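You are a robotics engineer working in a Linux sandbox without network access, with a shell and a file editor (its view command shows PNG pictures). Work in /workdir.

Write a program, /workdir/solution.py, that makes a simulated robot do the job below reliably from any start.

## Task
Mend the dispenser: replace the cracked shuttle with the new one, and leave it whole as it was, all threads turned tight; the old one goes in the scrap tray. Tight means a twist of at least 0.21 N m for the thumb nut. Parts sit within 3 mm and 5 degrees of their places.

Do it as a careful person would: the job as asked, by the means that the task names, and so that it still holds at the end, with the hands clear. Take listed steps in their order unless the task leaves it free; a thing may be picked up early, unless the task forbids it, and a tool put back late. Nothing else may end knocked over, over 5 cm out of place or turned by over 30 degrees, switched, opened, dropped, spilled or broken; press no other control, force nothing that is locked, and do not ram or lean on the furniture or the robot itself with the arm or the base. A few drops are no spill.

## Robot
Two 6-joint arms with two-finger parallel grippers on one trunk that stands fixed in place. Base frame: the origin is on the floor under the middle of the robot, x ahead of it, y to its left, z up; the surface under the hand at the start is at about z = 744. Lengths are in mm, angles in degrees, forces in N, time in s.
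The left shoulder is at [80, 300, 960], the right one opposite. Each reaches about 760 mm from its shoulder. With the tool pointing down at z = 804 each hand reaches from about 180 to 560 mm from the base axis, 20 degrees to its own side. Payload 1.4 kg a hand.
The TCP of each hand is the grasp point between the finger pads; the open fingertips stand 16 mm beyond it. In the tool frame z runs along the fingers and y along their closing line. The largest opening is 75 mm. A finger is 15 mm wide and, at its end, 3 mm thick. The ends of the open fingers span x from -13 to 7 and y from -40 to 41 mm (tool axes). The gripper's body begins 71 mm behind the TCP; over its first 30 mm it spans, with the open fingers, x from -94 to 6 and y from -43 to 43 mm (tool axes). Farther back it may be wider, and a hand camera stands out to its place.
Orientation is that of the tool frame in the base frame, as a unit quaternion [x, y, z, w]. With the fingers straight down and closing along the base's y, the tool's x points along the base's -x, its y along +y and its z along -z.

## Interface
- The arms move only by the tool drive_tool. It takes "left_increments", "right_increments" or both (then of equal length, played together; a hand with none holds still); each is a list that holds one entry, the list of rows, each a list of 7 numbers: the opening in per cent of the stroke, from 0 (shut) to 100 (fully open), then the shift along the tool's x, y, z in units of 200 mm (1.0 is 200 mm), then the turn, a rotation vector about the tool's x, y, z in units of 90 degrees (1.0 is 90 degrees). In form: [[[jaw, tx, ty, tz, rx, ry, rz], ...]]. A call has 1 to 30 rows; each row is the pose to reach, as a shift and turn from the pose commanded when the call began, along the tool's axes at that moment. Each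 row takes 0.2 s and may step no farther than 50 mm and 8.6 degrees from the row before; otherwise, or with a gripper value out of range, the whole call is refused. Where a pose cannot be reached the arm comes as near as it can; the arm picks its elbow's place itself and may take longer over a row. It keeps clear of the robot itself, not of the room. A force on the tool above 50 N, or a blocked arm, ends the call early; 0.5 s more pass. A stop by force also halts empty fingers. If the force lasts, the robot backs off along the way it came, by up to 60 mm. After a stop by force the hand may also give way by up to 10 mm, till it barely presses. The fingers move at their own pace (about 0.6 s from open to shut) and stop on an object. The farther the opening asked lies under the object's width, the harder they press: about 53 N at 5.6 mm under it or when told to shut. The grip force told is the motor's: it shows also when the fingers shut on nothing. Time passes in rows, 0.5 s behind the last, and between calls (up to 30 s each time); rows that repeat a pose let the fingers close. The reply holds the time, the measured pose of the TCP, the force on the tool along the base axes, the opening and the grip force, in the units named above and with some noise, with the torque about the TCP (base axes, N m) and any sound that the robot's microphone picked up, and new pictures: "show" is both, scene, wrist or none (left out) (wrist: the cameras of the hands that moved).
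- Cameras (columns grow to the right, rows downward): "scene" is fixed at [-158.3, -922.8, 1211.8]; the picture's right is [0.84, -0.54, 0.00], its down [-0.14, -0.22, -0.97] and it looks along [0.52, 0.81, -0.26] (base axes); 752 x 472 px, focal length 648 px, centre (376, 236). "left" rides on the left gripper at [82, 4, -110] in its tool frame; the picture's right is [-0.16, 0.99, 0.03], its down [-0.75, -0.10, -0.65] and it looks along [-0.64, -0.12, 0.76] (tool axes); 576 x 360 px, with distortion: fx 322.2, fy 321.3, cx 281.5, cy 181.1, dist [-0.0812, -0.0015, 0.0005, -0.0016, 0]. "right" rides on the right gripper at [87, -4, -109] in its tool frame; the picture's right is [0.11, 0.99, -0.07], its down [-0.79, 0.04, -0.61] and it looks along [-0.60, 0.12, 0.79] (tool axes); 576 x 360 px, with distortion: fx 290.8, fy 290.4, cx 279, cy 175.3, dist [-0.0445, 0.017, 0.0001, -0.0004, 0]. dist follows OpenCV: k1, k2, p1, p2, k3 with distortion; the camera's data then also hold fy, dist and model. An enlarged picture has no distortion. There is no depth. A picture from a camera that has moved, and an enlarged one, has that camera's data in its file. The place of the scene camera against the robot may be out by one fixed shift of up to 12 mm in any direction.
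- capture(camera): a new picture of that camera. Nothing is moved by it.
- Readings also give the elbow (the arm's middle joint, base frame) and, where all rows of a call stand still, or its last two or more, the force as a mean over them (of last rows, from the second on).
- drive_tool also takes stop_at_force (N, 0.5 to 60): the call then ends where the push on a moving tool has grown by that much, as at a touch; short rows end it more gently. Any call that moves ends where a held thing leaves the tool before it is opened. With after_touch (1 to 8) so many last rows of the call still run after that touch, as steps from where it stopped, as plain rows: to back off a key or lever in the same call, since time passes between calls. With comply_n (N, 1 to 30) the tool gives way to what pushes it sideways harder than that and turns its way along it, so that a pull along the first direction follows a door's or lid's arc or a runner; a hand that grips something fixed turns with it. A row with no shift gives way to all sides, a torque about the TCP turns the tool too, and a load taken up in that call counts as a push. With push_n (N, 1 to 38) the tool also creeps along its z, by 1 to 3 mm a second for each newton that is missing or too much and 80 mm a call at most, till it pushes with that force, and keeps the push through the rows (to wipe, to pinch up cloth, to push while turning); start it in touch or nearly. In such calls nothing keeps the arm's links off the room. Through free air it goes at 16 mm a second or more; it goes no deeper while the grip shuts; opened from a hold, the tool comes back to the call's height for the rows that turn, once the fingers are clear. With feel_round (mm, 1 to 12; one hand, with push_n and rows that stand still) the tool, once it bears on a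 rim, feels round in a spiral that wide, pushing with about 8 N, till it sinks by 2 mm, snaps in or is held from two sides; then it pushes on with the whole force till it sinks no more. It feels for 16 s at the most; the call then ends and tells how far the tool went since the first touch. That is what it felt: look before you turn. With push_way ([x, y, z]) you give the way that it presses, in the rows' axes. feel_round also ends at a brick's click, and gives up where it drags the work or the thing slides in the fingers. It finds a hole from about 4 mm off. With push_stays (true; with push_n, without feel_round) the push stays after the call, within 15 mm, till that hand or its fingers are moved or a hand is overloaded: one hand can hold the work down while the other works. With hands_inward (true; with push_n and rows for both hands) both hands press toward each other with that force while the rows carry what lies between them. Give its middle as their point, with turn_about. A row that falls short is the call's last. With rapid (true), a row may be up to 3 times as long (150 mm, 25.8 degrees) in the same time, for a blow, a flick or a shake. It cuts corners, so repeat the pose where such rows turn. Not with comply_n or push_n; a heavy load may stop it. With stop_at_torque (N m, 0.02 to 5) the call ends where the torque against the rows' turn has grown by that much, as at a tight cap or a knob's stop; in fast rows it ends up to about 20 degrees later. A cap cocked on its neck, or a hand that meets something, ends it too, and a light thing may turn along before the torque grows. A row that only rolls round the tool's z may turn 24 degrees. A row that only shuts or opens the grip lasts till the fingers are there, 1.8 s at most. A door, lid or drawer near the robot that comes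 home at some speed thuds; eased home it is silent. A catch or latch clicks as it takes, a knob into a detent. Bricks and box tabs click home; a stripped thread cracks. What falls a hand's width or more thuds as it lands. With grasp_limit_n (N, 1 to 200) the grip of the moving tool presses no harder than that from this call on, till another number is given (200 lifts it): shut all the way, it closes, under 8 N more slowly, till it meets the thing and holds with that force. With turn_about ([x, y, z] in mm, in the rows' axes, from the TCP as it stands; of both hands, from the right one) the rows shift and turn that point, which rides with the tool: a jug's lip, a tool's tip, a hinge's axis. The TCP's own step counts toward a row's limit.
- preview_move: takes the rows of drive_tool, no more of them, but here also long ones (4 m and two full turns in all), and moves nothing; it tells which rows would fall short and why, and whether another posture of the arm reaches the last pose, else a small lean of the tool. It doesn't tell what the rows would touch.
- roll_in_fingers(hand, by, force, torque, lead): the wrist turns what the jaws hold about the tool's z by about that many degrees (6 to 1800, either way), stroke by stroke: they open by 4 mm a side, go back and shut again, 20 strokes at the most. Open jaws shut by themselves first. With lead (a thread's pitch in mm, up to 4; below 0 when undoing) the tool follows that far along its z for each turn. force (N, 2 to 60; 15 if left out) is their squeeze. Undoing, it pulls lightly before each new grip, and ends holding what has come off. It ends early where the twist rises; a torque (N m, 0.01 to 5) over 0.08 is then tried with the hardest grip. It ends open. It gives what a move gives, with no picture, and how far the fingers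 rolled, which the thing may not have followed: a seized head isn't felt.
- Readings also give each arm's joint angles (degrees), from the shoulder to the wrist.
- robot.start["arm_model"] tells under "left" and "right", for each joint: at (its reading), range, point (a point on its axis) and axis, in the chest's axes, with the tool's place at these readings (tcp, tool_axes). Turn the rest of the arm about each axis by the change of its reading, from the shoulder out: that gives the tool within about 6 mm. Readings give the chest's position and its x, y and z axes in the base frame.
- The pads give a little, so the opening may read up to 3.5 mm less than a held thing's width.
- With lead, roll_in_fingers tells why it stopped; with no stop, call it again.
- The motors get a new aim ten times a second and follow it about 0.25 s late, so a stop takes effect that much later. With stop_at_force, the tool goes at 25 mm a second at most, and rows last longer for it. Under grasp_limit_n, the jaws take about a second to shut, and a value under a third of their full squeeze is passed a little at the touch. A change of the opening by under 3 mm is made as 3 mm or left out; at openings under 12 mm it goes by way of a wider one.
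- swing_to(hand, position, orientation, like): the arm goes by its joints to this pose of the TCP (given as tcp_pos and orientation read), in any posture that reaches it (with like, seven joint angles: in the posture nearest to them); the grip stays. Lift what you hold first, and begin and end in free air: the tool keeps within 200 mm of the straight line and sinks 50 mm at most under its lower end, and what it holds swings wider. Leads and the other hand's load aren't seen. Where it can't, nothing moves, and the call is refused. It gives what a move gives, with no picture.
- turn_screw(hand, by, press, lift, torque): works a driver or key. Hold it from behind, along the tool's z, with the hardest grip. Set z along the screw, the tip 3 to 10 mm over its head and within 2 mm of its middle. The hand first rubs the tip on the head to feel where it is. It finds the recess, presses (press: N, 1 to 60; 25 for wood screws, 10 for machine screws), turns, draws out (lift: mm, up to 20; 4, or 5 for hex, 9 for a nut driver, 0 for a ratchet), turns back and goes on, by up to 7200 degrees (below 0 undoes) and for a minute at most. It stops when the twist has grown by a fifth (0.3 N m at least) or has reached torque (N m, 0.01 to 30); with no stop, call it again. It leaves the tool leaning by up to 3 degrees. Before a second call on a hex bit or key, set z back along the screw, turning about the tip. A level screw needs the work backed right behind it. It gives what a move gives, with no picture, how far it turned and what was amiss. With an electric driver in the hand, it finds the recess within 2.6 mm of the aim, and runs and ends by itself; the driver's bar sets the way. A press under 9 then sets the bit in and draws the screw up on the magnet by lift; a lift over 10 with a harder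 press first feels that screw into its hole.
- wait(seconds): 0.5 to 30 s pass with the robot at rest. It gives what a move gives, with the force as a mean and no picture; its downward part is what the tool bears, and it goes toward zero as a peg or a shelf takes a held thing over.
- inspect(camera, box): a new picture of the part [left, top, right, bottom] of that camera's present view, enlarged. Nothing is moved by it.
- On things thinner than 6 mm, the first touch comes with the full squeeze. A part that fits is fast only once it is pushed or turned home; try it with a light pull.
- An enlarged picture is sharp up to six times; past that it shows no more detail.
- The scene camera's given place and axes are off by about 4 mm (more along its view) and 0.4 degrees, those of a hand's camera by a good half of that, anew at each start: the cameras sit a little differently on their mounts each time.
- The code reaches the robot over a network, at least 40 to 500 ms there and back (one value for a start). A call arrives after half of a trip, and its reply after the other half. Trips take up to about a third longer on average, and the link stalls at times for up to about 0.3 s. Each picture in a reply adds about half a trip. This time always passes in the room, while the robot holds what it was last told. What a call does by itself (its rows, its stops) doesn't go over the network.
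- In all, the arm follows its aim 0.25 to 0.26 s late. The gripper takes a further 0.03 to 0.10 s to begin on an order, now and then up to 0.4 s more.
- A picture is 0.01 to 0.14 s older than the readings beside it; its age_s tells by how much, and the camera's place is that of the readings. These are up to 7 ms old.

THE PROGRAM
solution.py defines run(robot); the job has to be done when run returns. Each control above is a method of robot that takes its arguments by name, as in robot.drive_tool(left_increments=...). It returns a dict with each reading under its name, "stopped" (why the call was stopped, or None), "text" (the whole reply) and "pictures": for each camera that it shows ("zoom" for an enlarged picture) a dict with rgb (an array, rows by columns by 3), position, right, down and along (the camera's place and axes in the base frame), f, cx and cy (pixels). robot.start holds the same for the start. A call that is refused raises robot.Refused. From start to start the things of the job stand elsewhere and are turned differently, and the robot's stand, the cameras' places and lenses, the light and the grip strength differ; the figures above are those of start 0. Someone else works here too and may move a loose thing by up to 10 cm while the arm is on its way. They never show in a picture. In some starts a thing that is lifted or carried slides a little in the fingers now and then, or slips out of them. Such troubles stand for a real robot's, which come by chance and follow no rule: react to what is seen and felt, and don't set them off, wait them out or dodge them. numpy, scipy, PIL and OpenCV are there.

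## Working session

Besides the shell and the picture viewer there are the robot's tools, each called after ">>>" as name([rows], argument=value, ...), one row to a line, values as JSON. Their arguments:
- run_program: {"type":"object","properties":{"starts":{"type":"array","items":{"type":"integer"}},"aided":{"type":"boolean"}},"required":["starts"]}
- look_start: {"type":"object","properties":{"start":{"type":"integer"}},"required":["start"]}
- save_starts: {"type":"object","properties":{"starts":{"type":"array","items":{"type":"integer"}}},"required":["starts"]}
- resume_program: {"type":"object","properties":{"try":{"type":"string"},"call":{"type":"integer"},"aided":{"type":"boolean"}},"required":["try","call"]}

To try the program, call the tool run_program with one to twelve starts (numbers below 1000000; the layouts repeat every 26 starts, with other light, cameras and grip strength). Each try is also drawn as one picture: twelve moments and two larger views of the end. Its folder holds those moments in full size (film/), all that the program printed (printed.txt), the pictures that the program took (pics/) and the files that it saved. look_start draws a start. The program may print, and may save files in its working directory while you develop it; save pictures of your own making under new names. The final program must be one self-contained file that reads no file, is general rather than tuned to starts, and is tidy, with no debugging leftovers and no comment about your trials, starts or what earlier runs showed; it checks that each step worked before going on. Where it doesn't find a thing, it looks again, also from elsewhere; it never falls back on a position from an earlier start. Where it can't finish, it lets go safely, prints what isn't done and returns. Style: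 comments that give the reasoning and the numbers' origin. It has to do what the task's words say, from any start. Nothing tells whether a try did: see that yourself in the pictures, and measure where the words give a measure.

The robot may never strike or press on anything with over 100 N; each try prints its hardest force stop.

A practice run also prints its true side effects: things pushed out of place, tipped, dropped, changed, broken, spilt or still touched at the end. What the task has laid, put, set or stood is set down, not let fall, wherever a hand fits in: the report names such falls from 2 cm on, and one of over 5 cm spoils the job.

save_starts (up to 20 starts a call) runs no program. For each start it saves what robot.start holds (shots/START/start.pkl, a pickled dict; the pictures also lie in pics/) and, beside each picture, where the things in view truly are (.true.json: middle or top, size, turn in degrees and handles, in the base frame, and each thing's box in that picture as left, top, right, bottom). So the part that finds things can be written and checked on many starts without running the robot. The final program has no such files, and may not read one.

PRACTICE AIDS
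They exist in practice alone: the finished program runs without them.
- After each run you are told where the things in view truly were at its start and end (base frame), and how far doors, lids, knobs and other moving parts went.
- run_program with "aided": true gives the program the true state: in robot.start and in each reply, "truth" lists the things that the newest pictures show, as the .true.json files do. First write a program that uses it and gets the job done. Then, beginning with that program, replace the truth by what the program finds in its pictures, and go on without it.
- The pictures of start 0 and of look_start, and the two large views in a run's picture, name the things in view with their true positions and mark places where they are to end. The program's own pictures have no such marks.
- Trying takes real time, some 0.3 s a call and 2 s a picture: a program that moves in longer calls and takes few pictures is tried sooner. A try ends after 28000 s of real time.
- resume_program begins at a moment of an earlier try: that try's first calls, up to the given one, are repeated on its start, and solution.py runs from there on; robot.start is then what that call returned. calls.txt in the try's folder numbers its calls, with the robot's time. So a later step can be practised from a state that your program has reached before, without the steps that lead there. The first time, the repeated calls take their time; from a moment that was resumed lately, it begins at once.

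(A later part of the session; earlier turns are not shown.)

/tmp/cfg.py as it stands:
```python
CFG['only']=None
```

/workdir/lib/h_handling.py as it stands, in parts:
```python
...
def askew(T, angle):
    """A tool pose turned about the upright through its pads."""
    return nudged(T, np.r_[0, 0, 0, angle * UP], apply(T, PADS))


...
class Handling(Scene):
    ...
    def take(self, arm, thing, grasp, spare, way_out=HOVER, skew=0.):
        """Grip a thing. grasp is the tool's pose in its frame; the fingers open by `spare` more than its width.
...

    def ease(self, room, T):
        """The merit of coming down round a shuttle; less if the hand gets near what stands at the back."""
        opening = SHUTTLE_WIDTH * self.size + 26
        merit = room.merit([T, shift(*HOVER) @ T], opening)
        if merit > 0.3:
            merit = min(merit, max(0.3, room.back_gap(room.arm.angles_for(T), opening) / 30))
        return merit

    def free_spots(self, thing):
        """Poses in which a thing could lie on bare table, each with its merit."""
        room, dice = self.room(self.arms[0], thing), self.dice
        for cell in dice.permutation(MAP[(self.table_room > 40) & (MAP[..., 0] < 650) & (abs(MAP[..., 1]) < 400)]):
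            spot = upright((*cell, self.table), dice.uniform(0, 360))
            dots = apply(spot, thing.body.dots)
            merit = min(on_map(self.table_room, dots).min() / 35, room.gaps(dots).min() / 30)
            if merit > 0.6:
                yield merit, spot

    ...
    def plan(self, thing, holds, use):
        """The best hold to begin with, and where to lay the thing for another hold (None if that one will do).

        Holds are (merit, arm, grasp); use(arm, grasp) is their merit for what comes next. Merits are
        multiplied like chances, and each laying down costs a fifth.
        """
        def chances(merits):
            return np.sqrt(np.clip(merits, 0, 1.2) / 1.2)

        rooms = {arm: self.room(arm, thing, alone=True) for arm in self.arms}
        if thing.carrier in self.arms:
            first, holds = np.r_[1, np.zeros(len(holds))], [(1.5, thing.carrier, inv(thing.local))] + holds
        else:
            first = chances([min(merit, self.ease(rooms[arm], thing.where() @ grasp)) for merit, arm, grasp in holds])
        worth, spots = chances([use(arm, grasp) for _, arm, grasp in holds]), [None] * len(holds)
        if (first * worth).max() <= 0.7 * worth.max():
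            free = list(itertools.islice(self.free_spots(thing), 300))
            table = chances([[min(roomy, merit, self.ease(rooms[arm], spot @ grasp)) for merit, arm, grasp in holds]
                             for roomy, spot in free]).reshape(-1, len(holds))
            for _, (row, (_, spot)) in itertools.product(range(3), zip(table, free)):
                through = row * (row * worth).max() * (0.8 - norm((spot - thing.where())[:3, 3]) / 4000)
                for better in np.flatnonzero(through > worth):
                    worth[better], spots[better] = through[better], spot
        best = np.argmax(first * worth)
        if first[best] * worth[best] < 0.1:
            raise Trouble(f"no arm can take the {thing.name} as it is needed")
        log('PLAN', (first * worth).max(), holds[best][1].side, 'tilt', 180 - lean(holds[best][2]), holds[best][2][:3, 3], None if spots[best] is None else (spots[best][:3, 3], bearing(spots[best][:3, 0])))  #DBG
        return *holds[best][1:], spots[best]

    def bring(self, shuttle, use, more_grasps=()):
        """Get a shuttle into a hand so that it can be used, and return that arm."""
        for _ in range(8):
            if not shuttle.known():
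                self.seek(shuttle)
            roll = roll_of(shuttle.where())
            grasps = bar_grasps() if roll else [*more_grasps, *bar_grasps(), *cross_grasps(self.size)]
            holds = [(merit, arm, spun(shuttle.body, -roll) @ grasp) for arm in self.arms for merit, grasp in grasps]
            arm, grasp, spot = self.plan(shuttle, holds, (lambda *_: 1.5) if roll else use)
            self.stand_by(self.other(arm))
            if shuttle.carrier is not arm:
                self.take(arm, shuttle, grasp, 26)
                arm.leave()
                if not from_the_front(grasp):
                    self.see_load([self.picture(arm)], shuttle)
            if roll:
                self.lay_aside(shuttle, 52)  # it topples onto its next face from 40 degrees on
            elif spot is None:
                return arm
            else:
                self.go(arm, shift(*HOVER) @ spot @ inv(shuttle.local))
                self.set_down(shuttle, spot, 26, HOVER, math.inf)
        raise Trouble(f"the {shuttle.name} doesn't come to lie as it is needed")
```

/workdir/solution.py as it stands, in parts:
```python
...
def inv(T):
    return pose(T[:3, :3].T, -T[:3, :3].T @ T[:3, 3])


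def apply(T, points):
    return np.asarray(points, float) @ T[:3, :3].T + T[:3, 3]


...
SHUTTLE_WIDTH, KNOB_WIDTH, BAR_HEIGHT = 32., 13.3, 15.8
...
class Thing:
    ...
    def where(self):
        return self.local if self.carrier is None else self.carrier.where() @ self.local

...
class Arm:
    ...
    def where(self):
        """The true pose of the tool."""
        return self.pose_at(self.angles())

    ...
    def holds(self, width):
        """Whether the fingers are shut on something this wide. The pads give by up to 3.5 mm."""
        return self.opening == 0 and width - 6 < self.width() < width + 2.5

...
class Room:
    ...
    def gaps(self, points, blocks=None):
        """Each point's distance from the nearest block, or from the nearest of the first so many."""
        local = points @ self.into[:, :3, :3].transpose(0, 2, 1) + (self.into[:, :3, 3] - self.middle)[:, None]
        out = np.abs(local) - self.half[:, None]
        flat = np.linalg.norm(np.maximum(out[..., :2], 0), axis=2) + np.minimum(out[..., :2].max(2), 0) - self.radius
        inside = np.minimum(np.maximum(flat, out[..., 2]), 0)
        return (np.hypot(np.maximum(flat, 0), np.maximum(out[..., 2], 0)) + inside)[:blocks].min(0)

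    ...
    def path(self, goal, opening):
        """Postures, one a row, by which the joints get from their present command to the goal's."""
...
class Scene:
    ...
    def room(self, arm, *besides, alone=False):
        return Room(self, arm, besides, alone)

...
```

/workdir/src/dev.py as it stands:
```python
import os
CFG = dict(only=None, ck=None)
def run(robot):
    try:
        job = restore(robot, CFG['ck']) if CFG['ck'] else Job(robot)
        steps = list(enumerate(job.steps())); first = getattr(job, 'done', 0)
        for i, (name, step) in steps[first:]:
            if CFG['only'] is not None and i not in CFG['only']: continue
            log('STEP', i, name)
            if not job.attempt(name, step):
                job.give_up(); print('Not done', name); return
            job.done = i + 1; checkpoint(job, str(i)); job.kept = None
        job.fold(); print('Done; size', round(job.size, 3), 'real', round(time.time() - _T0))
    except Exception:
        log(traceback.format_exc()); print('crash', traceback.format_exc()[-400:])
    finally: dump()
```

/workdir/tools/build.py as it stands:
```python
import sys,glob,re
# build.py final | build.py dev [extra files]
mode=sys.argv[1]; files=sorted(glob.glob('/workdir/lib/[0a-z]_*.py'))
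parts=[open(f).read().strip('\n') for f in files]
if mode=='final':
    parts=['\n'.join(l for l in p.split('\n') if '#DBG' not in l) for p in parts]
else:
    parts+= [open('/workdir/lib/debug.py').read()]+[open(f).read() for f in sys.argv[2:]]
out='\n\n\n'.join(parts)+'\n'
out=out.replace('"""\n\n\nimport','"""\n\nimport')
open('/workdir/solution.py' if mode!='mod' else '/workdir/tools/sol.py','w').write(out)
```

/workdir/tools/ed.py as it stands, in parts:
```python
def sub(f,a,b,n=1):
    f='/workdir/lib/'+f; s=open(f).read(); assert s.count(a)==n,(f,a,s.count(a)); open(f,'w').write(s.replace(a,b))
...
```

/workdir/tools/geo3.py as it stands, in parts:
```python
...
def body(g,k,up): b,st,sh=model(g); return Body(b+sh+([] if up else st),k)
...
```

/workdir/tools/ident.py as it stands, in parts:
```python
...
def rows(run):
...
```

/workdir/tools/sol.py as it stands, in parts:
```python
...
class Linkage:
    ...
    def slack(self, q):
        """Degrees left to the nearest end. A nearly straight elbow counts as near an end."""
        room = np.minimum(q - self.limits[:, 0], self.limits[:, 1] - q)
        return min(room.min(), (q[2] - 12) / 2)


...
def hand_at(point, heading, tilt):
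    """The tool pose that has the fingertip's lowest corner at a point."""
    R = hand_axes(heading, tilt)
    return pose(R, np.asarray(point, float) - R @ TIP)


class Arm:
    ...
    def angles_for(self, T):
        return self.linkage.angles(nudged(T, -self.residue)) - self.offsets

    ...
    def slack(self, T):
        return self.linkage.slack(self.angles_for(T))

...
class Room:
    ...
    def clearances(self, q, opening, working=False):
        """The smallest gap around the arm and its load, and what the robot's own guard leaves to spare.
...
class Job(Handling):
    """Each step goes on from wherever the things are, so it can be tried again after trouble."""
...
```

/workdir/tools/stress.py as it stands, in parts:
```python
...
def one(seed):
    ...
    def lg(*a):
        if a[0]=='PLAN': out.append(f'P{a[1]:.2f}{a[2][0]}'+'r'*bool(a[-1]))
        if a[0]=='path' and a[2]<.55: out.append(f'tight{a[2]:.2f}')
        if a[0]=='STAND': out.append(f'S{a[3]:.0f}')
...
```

>>> run_program(starts=[0,3,7,16,19,20], aided=true)

```text
start 0: the program ran to its end; ended at 273 s after 143 calls; force stops 0; side effects: none; picture: runs/041_start0/film.png
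truly, at the start (base frame, mm): dispenser base middle [520.0, 206.0, 829.0], turned -48.0 degrees; shuttle middle [540.0, 14.0, 760.0], turned 43.0 degrees; guide plate middle [524.0, 210.0, 818.0], turned -48.0 degrees; pink hopper cone middle [524.0, 210.0, 828.0], turned -48.0 degrees; hopper tube middle [524.0, 210.0, 858.0], turned -48.0 degrees; top plate middle [524.0, 210.0, 905.0], turned -48.0 degrees; thumb nut middle [489.0, 248.0, 910.0], turned -48.0 degrees; thumb nut middle [559.0, 172.0, 910.0], turned -48.0 degrees; cracked shuttle middle [526.0, 212.0, 812.0], turned -48.0 degrees; scrap tray top [512.0, -153.0, 749.0], turned -87.0 degrees; scrap tray middle [512.0, -153.0, 760.0], turned -87.0 degrees; folded pink t-shirt middle [516.0, -571.0, 774.0], turned -86.0 degrees; folded pink t-shirt middle [520.0, -578.0, 754.0], turned -89.0 degrees; spinner leaflet middle [796.0, 465.0, 873.0], turned 92.0 degrees
truly, at the end (base frame, mm): dispenser base middle [520.0, 206.0, 829.0], turned -48.0 degrees; shuttle middle [543.0, -24.0, 760.0], turned 47.0 degrees; guide plate middle [524.0, 210.0, 818.0], turned -48.0 degrees; pink hopper cone middle [524.0, 210.0, 828.0], turned -48.0 degrees; hopper tube middle [524.0, 210.0, 858.0], turned -48.0 degrees; top plate middle [524.0, 210.0, 905.0], turned -48.0 degrees; thumb nut middle [489.0, 248.0, 910.0], turned -48.0 degrees; cracked shuttle middle [526.0, 212.0, 812.0], turned -48.0 degrees; scrap tray top [512.0, -153.0, 749.0], turned -87.0 degrees; scrap tray middle [512.0, -153.0, 760.0], turned -87.0 degrees; dispenser leaflet middle [779.0, 18.0, 873.0], turned -85.0 degrees; folded pink t-shirt middle [516.0, -571.0, 774.0], turned -86.0 degrees; folded pink t-shirt middle [520.0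, -578.0, 754.0], turned -89.0 degrees
skew 12 y 6 tilt 26 width -0.6 turned 14 ok
skew -20 y 35 tilt 37 width -1.0 turned -20 ok
skew 20 y 10 tilt 37 width -0.6 turned 21 ok
skew -28 y 35 tilt 37 width -1.0 turned -28 ok
skew 28 y 12 tilt 47 width -1.0 turned 29 ok
skew -12 y 35 tilt 37 width -1.0 turned -12 ok
skew 20 y -13 tilt 47 width -0.6 turned 19 ok
skew -20 y -13 tilt 47 width -1.0 turned -19 ok

start 3: the program ran to its end; ended at 101 s after 44 calls; force stops 0; side effects: none; picture: runs/041_start3/film.png
truly, at the start (base frame, mm): dispenser base middle [532.0, 180.0, 813.0], turned -73.0 degrees; shuttle middle [535.0, -27.0, 746.0], turned -84.0 degrees; guide plate middle [537.0, 182.0, 801.0], turned -73.0 degrees; pink hopper cone middle [537.0, 182.0, 811.0], turned -73.0 degrees; hopper tube middle [537.0, 182.0, 840.0], turned -73.0 degrees; top plate middle [537.0, 182.0, 885.0], turned -73.0 degrees; thumb nut middle [522.0, 230.0, 891.0], turned -73.0 degrees; thumb nut middle [552.0, 134.0, 891.0], turned -73.0 degrees; cracked shuttle middle [540.0, 183.0, 796.0], turned -73.0 degrees; scrap tray top [537.0, -222.0, 735.0], turned -76.0 degrees; scrap tray middle [537.0, -222.0, 746.0], turned -76.0 degrees; folded pink t-shirt middle [544.0, -633.0, 761.0], turned -84.0 degrees; folded pink t-shirt middle [548.0, -640.0, 741.0], turned -87.0 degrees
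truly, at the end (base frame, mm): dispenser base middle [532.0, 180.0, 813.0], turned -73.0 degrees; shuttle middle [486.0, -109.0, 746.0], turned -86.0 degrees; guide plate middle [537.0, 182.0, 801.0], turned -73.0 degrees; pink hopper cone middle [537.0, 182.0, 811.0], turned -73.0 degrees; hopper tube middle [537.0, 182.0, 840.0], turned -73.0 degrees; top plate middle [537.0, 182.0, 885.0], turned -73.0 degrees; thumb nut middle [522.0, 230.0, 891.0], turned -73.0 degrees; thumb nut middle [552.0, 134.0, 891.0], turned -73.0 degrees; cracked shuttle middle [540.0, 183.0, 796.0], turned -73.0 degrees; scrap tray top [537.0, -222.0, 735.0], turned -76.0 degrees; scrap tray middle [537.0, -222.0, 746.0], turned -76.0 degrees; dispenser leaflet middle [814.0, -18.0, 857.0], turned -92.0 degrees
Traceback (most recent call last):
  File "solution.py", line 2694, in run
    job.face(arm, new.where()[:3, 3], 0, 0, 300); job.note(new, [job.picture(arm)])
                  ~~~~~~~~~~~^^^^^^^
TypeError: 'NoneType' object is not subscriptable

start 7: the program ran to its end; ended at 252 s after 144 calls; force stops 0; side effects: none; picture: runs/041_start7/film.png
truly, at the start (base frame, mm): dispenser base middle [532.0, 144.0, 824.0], turned -91.0 degrees; shuttle middle [482.0, -33.0, 754.0], turned -140.0 degrees; guide plate middle [537.0, 144.0, 812.0], turned -91.0 degrees; pink hopper cone middle [537.0, 144.0, 822.0], turned -91.0 degrees; hopper tube middle [537.0, 144.0, 853.0], turned -91.0 degrees; top plate middle [537.0, 144.0, 901.0], turned -91.0 degrees; thumb nut middle [539.0, 196.0, 907.0], turned -91.0 degrees; thumb nut middle [536.0, 91.0, 907.0], turned -91.0 degrees; cracked shuttle middle [541.0, 144.0, 806.0], turned -91.0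 degrees; scrap tray top [514.0, -184.0, 741.0], turned -102.0 degrees; scrap tray middle [514.0, -184.0, 752.0], turned -102.0 degrees; folded pink t-shirt middle [482.0, -597.0, 768.0], turned -89.0 degrees; folded pink t-shirt middle [486.0, -605.0, 748.0], turned -92.0 degrees; kit leaflet middle [766.0, -482.0, 876.0], turned 103.0 degrees
truly, at the end (base frame, mm): dispenser base middle [532.0, 144.0, 824.0], turned -91.0 degrees; shuttle middle [524.0, -4.0, 754.0], turned -145.0 degrees; guide plate middle [537.0, 144.0, 812.0], turned -91.0 degrees; pink hopper cone middle [537.0, 144.0, 822.0], turned -91.0 degrees; hopper tube middle [537.0, 144.0, 853.0], turned -91.0 degrees; top plate middle [537.0, 144.0, 901.0], turned -91.0 degrees; thumb nut middle [539.0, 196.0, 907.0], turned -91.0 degrees; thumb nut middle [536.0, 91.0, 907.0], turned -91.0 degrees; cracked shuttle middle [541.0, 144.0, 806.0], turned -91.0 degrees; scrap tray top [514.0, -184.0, 741.0], turned -102.0 degrees; scrap tray middle [514.0, -184.0, 752.0], turned -102.0 degrees; folded pink t-shirt middle [482.0, -597.0, 768.0], turned -89.0 degrees; dispenser leaflet middle [810.0, -18.0, 876.0], turned -91.0 degrees; folded pink t-shirt middle [486.0, -605.0, 748.0], turned -92.0 degrees
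skew 12 y -62 tilt 45 width +0.3 turned 8 ok
skew -20 y -37 tilt 47 width -0.8 turned -20 ok
skew 20 y -12 tilt 47 width -0.4 turned 19 ok
skew -28 y 31 tilt 26 width -0.4 turned -25 ok
skew 28 y -35 tilt 37 width -0.8 turned 26 ok
skew -12 y 15 tilt 37 width -0.4 turned -13 ok
skew 20 y -37 tilt 47 width -0.4 turned 21 ok
skew -20 y 15 tilt 37 width -0.4 turned -21 ok

start 16: the program ran to its end; ended at 239 s after 141 calls; force stops 0; side effects: none; picture: runs/041_start16/film.png
truly, at the start (base frame, mm): dispenser base middle [522.0, 196.0, 818.0], turned -61.0 degrees; shuttle middle [469.0, -54.0, 751.0], turned 78.0 degrees; guide plate middle [527.0, 198.0, 807.0], turned -61.0 degrees; pink hopper cone middle [527.0, 198.0, 817.0], turned -61.0 degrees; hopper tube middle [527.0, 198.0, 846.0], turned -61.0 degrees; top plate middle [527.0, 198.0, 891.0], turned -61.0 degrees; thumb nut middle [502.0, 242.0, 897.0], turned -61.0 degrees; thumb nut middle [551.0, 154.0, 897.0], turned -61.0 degrees; cracked shuttle middle [529.0, 200.0, 801.0], turned -61.0 degrees; scrap tray top [532.0, -173.0, 740.0], turned -77.0 degrees; scrap tray middle [532.0, -173.0, 751.0], turned -77.0 degrees; folded pink t-shirt middle [546.0, -582.0, 766.0], turned -83.0 degrees; folded pink t-shirt middle [551.0, -588.0, 746.0], turned -86.0 degrees; spinner leaflet middle [769.0, 468.0, 868.0], turned 96.0 degrees
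truly, at the end (base frame, mm): dispenser base middle [522.0, 196.0, 818.0], turned -61.0 degrees; shuttle middle [489.0, -55.0, 751.0], turned 79.0 degrees; guide plate middle [527.0, 198.0, 807.0], turned -61.0 degrees; pink hopper cone middle [527.0, 198.0, 817.0], turned -61.0 degrees; hopper tube middle [527.0, 198.0, 846.0], turned -61.0 degrees; top plate middle [527.0, 198.0, 891.0], turned -61.0 degrees; thumb nut middle [502.0, 242.0, 897.0], turned -61.0 degrees; thumb nut middle [551.0, 154.0, 897.0], turned -61.0 degrees; cracked shuttle middle [529.0, 200.0, 801.0], turned -61.0 degrees; scrap tray top [532.0, -173.0, 740.0], turned -77.0 degrees; scrap tray middle [532.0, -173.0, 751.0], turned -77.0 degrees; dispenser leaflet middle [812.0, 31.0, 868.0], turned -86.0 degrees; folded pink t-shirt middle [546.0, -582.0, 766.0], turned -83.0 degrees
skew 12 y 27 tilt 12 width -0.6 turned 13 ok
skew -20 y 37 tilt 47 width -0.8 turned -21 ok
skew 20 y 35 tilt 37 width -0.8 turned 20 ok
skew -28 y 27 tilt 12 width -0.6 turned -29 ok
skew 28 y -13 tilt 47 width -0.6 turned 29 ok
skew -12 y -13 tilt 47 width -0.5 turned -13 ok
skew 20 y 37 tilt 47 width -0.6 turned 24 ok
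skew -20 y 10 tilt 37 width -0.5 turned -22 ok

start 19: the program ran to its end; ended at 265 s after 142 calls; force stops 0; side effects: none; picture: runs/041_start19/film.png
truly, at the start (base frame, mm): dispenser base middle [530.0, 145.0, 825.0], turned -85.0 degrees; shuttle middle [562.0, -81.0, 760.0], turned -91.0 degrees; guide plate middle [536.0, 146.0, 814.0], turned -85.0 degrees; pink hopper cone middle [536.0, 146.0, 823.0], turned -85.0 degrees; hopper tube middle [536.0, 146.0, 851.0], turned -85.0 degrees; top plate middle [536.0, 146.0, 894.0], turned -85.0 degrees; thumb nut middle [532.0, 193.0, 900.0], turned -85.0 degrees; thumb nut middle [539.0, 98.0, 900.0], turned -85.0 degrees; cracked shuttle middle [538.0, 146.0, 808.0], turned -85.0 degrees; scrap tray top [550.0, -239.0, 750.0], turned -88.0 degrees; scrap tray middle [550.0, -239.0, 760.0], turned -88.0 degrees; folded pink t-shirt middle [498.0, -658.0, 776.0], turned -88.0 degrees; folded pink t-shirt middle [503.0, -665.0, 756.0], turned -90.0 degrees; spinner leaflet middle [801.0, 372.0, 884.0], turned 91.0 degrees
truly, at the end (base frame, mm): dispenser base middle [530.0, 145.0, 825.0], turned -85.0 degrees; shuttle middle [597.0, -88.0, 760.0], turned -85.0 degrees; guide plate middle [536.0, 146.0, 814.0], turned -85.0 degrees; pink hopper cone middle [536.0, 146.0, 823.0], turned -85.0 degrees; hopper tube middle [536.0, 146.0, 851.0], turned -85.0 degrees; top plate middle [536.0, 146.0, 894.0], turned -85.0 degrees; thumb nut middle [532.0, 193.0, 900.0], turned -85.0 degrees; thumb nut middle [539.0, 98.0, 900.0], turned -85.0 degrees; cracked shuttle middle [538.0, 146.0, 808.0], turned -85.0 degrees; scrap tray top [550.0, -239.0, 750.0], turned -88.0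 degrees; scrap tray middle [550.0, -239.0, 760.0], turned -88.0 degrees; dispenser leaflet middle [807.0, -68.0, 884.0], turned -89.0 degrees
skew 12 y -57 tilt 45 width +1.6 turned 1 ok
skew -20 y -10 tilt 37 width +4.0 turned -6 the fingers shut to 35 mm, which isn't the new shuttle
skew 20 y 13 tilt 47 width -0.4 turned 21 ok
skew -28 y -57 tilt 45 width +0.2 turned -22 ok
skew 28 y 15 tilt 37 width -0.4 turned 30 ok
skew -12 y 15 tilt 37 width -0.8 turned -13 ok
skew 20 y -57 tilt 45 width +0.2 turned 15 ok
skew -20 y -10 tilt 37 width -0.4 turned -22 ok

start 20: the program ran to its end; ended at 234 s after 138 calls; force stops 0; side effects: none; picture: runs/041_start20/film.png
truly, at the start (base frame, mm): dispenser base middle [530.0, 122.0, 818.0], turned -93.0 degrees; shuttle middle [487.0, -36.0, 753.0], turned 77.0 degrees; guide plate middle [535.0, 122.0, 807.0], turned -93.0 degrees; pink hopper cone middle [535.0, 122.0, 817.0], turned -93.0 degrees; hopper tube middle [535.0, 122.0, 845.0], turned -93.0 degrees; top plate middle [535.0, 122.0, 889.0], turned -93.0 degrees; thumb nut middle [537.0, 171.0, 895.0], turned -93.0 degrees; thumb nut middle [533.0, 73.0, 895.0], turned -93.0 degrees; cracked shuttle middle [538.0, 122.0, 802.0], turned -93.0 degrees; scrap tray middle [476.0, -214.0, 753.0], turned -98.0 degrees; folded pink t-shirt middle [424.0, -636.0, 768.0], turned -91.0 degrees; folded pink t-shirt middle [428.0, -643.0, 748.0], turned -94.0 degrees; spinner leaflet middle [789.0, 373.0, 877.0], turned 88.0 degrees; dispenser leaflet middle [769.0, -66.0, 877.0], turned -92.0 degrees; kit leaflet middle [776.0, -509.0, 877.0], turned 87.0 degrees
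truly, at the end (base frame, mm): dispenser base middle [530.0, 122.0, 818.0], turned -93.0 degrees; shuttle middle [511.0, -15.0, 753.0], turned 75.0 degrees; guide plate middle [535.0, 122.0, 807.0], turned -93.0 degrees; pink hopper cone middle [535.0, 122.0, 817.0], turned -93.0 degrees; hopper tube middle [535.0, 122.0, 845.0], turned -93.0 degrees; top plate middle [535.0, 122.0, 889.0], turned -93.0 degrees; thumb nut middle [537.0, 171.0, 895.0], turned -93.0 degrees; thumb nut middle [533.0, 73.0, 895.0], turned -93.0 degrees; cracked shuttle middle [538.0, 122.0, 802.0], turned -93.0 degrees; scrap tray top [476.0, -214.0, 742.0], turned -98.0 degrees; scrap tray middle [476.0, -214.0, 753.0], turned -98.0 degrees; dispenser leaflet middle [769.0, -66.0, 877.0], turned -92.0 degrees; folded pink t-shirt middle [424.0, -636.0, 768.0], turned -91.0 degrees; folded pink t-shirt middle [428.0, -643.0, 748.0], turned -94.0 degrees
skew 12 y 27 tilt 12 width -0.7 turned 12 ok
skew -20 y -13 tilt 47 width -0.3 turned -22 ok
skew 20 y -13 tilt 47 width -0.3 turned 21 ok
skew -28 y -19 tilt 26 width -0.8 turned -29 ok
skew 28 y 12 tilt 47 width -0.5 turned 29 ok
skew -12 y 10 tilt 37 width -0.7 turned -12 ok
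skew 20 y 35 tilt 37 width -0.3 turned 22 ok
skew -20 y 12 tilt 47 width -0.3 turned -22 ok
```

```bash
cd /workdir && cp /tmp/final_040.py solution.py && python3 - <<'E'
import sys; sys.path.insert(0,'tools')
from ed import *
sub('h_handling.py','''    def ease(self, room, T):
        """The merit of coming down round a shuttle; less if the hand gets near what stands at the back."""
        opening = SHUTTLE_WIDTH * self.size + 26
''','''    def ease(self, room, T, spare=26):
        """The merit of coming down round a shuttle; less if the hand gets near what stands at the back."""
        opening = SHUTTLE_WIDTH * self.size + spare
''')
sub('h_handling.py','''    def free_spots(self, thing):''','''    def way_in(self, room, shuttle, grasp):
        """The merit of taking a shuttle as it lies, and how far askew the hand comes for that.

        Askew it reaches farther, but that is for the bar alone: on the short knob the pads lack the lever to turn it.
        """
        T = shuttle.where() @ grasp
        options = [(self.ease(room, T), 0)]
        for skew in (15, -15, 28, -28) if abs(grasp[1, 3]) < 40 else ():
            if room.gaps(apply(askew(T, skew) @ inv(grasp), shuttle.body.dots)).min() > 2:
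                options.append((min(self.ease(room, askew(T, skew), 26 + abs(skew) / 2), 0.6 - abs(skew) / 100), skew))
        return max(options)

    def free_spots(self, thing):''')
sub('h_handling.py','''        """The best hold to begin with, and where to lay the thing for another hold (None if that one will do).
''','''        """The best arm, grasp and skew to begin with, and where to lay the thing for another hold (None if nowhere).
''')
sub('h_handling.py','''            first, holds = np.r_[1, np.zeros(len(holds))], [(1.5, thing.carrier, inv(thing.local))] + holds
        else:
            first = chances([min(merit, self.ease(rooms[arm], thing.where() @ grasp)) for merit, arm, grasp in holds])
''','''            ways, holds = [(1.5, 0)] + [(0, 0)] * len(holds), [(1.5, thing.carrier, inv(thing.local))] + holds
        else:
            ways = [self.way_in(rooms[arm], thing, grasp) for _, arm, grasp in holds]
        first = chances([min(hold[0], way[0]) for hold, way in zip(holds, ways)])
''')
sub('h_handling.py','''holds[best][2][:3, 3], None if''','''holds[best][2][:3, 3], 'skew', ways[best][1], None if''')
sub('h_handling.py','''        return *holds[best][1:], spots[best]''','''        return *holds[best][1:], ways[best][1], spots[best]''')
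sub('h_handling.py','''            arm, grasp, spot = self.plan(''','''            arm, grasp, skew, spot = self.plan(''')
sub('h_handling.py','''                self.take(arm, shuttle, grasp, 26)''','''                self.take(arm, shuttle, grasp, 26 + abs(skew) / 2, skew=skew)''')
E
sed -i "s/out.append(f'P{a\[1\]:.2f}{a\[2\]\[0\]}'+'r'\*bool(a\[-1\]))/out.append(f'P{a[1]:.2f}{a[2][0]}'+'r'*bool(a[-1])+f'~{a[-2]}'*bool(a[-2]))/" tools/stress.py; grep -n "PLAN" tools/stress.py; python3 tools/build.py mod; cat > /tmp/s1.py <<'E'
import sys; sys.path.insert(0,'/workdir/tools')
from stress import *
import multiprocessing as mp
for r in mp.Pool(2).imap_unordered(one,[*range(1,26*16,26),15,37,61,87,118,126,139,152,165,178,191]): print(*r,flush=True)
E
OMP_NUM_THREADS=1 timeout 570 python3 /tmp/s1.py | cut -c1-220
```

```text
20:        if a[0]=='PLAN': out.append(f'P{a[1]:.2f}{a[2][0]}'+'r'*bool(a[-1])+f'~{a[-2]}'*bool(a[-2]))
1 1 ok cpu23 P0.58lr P0.77r P0.48l
27 1 ok cpu26 P0.50lr P0.77r P0.19lr~15 P0.59lr P0.74l
53 1 ok cpu26 P0.50lr P0.77r P0.52l
79 1 ok cpu24 P0.50lr P0.77r P0.36l
131 1 ok cpu18 S15 P1.00r P0.25lr P0.70r S-14
105 1 TROUBLE fitting the new shuttle: no arm can take the new shuttle as it is needed @<lambda> slide_in bring plan new [655. 198.] -162 cpu20 P0.58lr P0.77r
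183 1 TROUBLE fitting the new shuttle: no arm can take the new shuttle as it is needed @<lambda> slide_in bring plan new [649. 206.] 19 cpu17 P0.50lr P0.77r
157 1 ok cpu21 P0.57lr P0.77r P0.62l
209 1 ok cpu27 P0.57lr P0.77r P0.47l
235 1 ok cpu26 P0.50lr P0.77r P0.29lr~28 P0.82l
261 1 ok cpu29 P0.58lr P0.77r P0.25lr~15 P0.64lr P0.83l
287 1 ok cpu31 P0.58lr P0.77r P0.23lr~15 P0.61rr P0.86l
313 1 ok cpu27 P0.50lr P0.77r P0.27lr~15 P0.58lr P0.87l
339 1 ok cpu26 P0.57lr P0.77r P0.49l
391 1 ok cpu21 P0.57lr P0.77r P0.61l
365 1 ok cpu25 P0.58lr P0.77r P0.34l
15 15 ok cpu20 P0.53r P0.26rr P0.67r
37 11 ok cpu26 P0.67l P0.33lr~15 P0.71rr P0.89l
61 9 ok cpu15 P0.91r P0.22lr~15 P0.60r
87 9 ok cpu12 S-15 P0.91r P0.22lr~-28 P0.65r S15
118 14 ok cpu36 P0.35lr P0.45l P0.19rr P0.76l
126 22 ok cpu34 P0.38lr P0.52l P0.29lr P0.61rr P0.78l
139 9 ok cpu12 P0.98r P0.23lr P0.59r
152 22 ok cpu17 P0.72l P0.33rr~15 P0.82l
165 9 ok cpu16 P0.98r P0.19lr~15 P0.51r
178 22 ok cpu13 P0.82l P0.29rr~15 P0.78l
191 9 ok cpu13 S-15 P0.90r P0.24lr~15 P0.66r S15
```

```bash
cd /workdir && cat > /tmp/r27c.py <<'E'
import sys; sys.path.insert(0,'/workdir/tools')
import stress
from stress import *
def steps(job):
    thing=job.new; arm=job.arms[0]; room=job.room(arm,thing,alone=True); rows=[]
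    print(thing.where()[:3,3].round(),'gap',room.gaps(apply(thing.where(),thing.body.dots)).min())
    for y,t,w,s in itertools.product((0,-25,25,-36,45),(26,37,47,51),(1,-1),(0,8,-8,15,-15,28,-28)):
        g=hand_at((0,y-5*w,5+2*(t>50)),90*w,t); S=askew(thing.where()@g,s); q=arm.angles_for(S)
        rows.append((round(float(job.ease(room,S,26+abs(s)/2)),2),y,t,w,s,'slack',round(float(arm.linkage.slack(q)),1),'clear',room.clearances(q,32*job.size+26+abs(s)/2,True)[0].round(),'swing gap',room.gaps(apply(S@inv(g),thing.body.dots)).min().round()))
    for r in sorted(rows)[::-1][:8]: print('  ',*r)
    return []
Job.steps=steps
for s in (105,183): one(s)
E
python3 /tmp/r27c.py
```

```text
[655. 198. 747.] gap 21.42428952178751
   0.34 -36 51 1 15 slack 20.4 clear 9.0 swing gap 26.0
   0.3 -25 51 1 8 slack 14.2 clear 9.0 swing gap 24.0
   0.3 -25 47 1 8 slack 11.7 clear 7.0 swing gap 23.0
   0.3 -36 51 1 8 slack 14.7 clear 9.0 swing gap 25.0
   0.3 -36 47 1 15 slack 18.1 clear 15.0 swing gap 26.0
   0.3 -36 47 1 8 slack 12.4 clear 18.0 swing gap 25.0
   0.2 -36 51 1 28 slack 27.2 clear 4.0 swing gap 28.0
   0.17 -25 51 1 15 slack 19.9 clear 3.0 swing gap 23.0
[649. 206. 753.] gap 22.91064931125442
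   0.73 45 47 -1 28 slack 25.8 clear 16.0 swing gap 32.0
   0.47 45 47 -1 15 slack 19.4 clear 18.0 swing gap 30.0
   0.47 45 47 -1 8 slack 14.3 clear 18.0 swing gap 26.0
   0.43 45 51 -1 28 slack 28.0 clear 9.0 swing gap 33.0
   0.43 45 51 -1 15 slack 21.5 clear 9.0 swing gap 30.0
   0.43 45 51 -1 8 slack 16.3 clear 9.0 swing gap 26.0
   0.4 25 51 -1 8 slack 15.5 clear 9.0 swing gap 24.0
   0.33 45 51 -1 0 slack 7.0 clear 9.0 swing gap 23.0
```

```bash
cd /workdir && python3 - <<'E'
import sys; sys.path.insert(0,'tools')
from ed import *
sub('h_handling.py','for skew in (15, -15, 28, -28) if','for skew in (8, -8, 16, -16, 28, -28) if')
sub('h_handling.py','0.6 - abs(skew) / 100), skew))','0.5 - abs(skew) / 150), skew))')
sub('h_handling.py','if first[best] * worth[best] < 0.1:','if first[best] * worth[best] < 0.03:')
E
python3 tools/build.py mod; sed -i 's/\[\*range(1,26\*16,26),15,37,61,87,118,126,139,152,165,178,191\]/[105,183,*range(1+26*16,26*40,26)]/' /tmp/s1.py; OMP_NUM_THREADS=1 timeout 570 python3 /tmp/s1.py | cut -c1-220
```

```text
105 1 ok cpu25 P0.58lr P0.77r P0.28lr~8 P0.84l
183 1 ok cpu26 P0.50lr P0.77r P0.19lr~8 P0.65lr P0.82l
443 1 ok cpu20 P0.50lr P0.77r P0.62l
417 1 ok cpu29 P0.50lr P0.77r P0.23lr~8 P0.69lr P0.87l
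469 1 ok cpu31 P0.58lr P0.77r P0.19lr~8 P0.66lr P0.83l
495 1 ok cpu27 P0.57lr P0.77r P0.50l
521 1 ok cpu28 P0.58lr P0.77r P0.33lr P0.66lr P0.83l
547 1 ok cpu30 P0.57lr P0.76r P0.33lr~8 P0.71l
573 1 ok cpu23 P0.50lr P0.77r P0.25lr~8 P0.78l
599 1 ok cpu32 P0.58lr P0.77r P0.24lr~16 P0.72lr P0.91l
625 1 ok cpu29 P0.50lr P0.77r P0.26lr~8 P0.62lr P0.81l
651 1 ok cpu28 P0.58lr P0.77r P0.40l
677 1 ok cpu28 P0.58lr P0.77r P0.50l
703 1 ok cpu24 P0.50lr P0.77r P0.34lr~8 P0.86l
729 1 ok cpu21 P0.58lr P0.77r P0.30lr~8 P0.89l
755 1 ok cpu25 P0.50lr P0.77r P0.33lr~8 P0.87l
781 1 ok cpu32 P0.50lr P0.77r P0.27lr~8 P0.67lr P0.84l
807 1 ok cpu27 P0.57lr P0.77r P0.50l
833 1 ok cpu27 P0.50lr P0.77r P0.28lr~8 P0.67lr P0.86l
859 1 ok cpu31 P0.58lr P0.77r P0.24lr~8 P0.72lr P0.91l
885 1 ok cpu26 P0.58lr P0.77r P0.30lr P0.71lr P0.88l
911 1 ok cpu20 P0.50lr P0.77r P0.63l
937 1 ok cpu29 P0.50lr P0.77r P0.21lr P0.45lr P0.58l
963 1 ok cpu35 P0.57lr P0.77r P0.20lr~8 P0.66lr P0.83l
989 1 ok cpu29 P0.50lr P0.77r P0.37lr P0.60lr P0.79l
1015 1 ok cpu27 P0.58lr P0.77r P0.33lr P0.84l
```

```bash
cd /workdir && (OMP_NUM_THREADS=1 nice -n 19 nohup python3 tools/stress.py 208 416 > /tmp/stress2.txt 2>&1 &) ; python3 tools/build.py dev src/dev.py /tmp/cfg.py
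```

```text
(no output)
```

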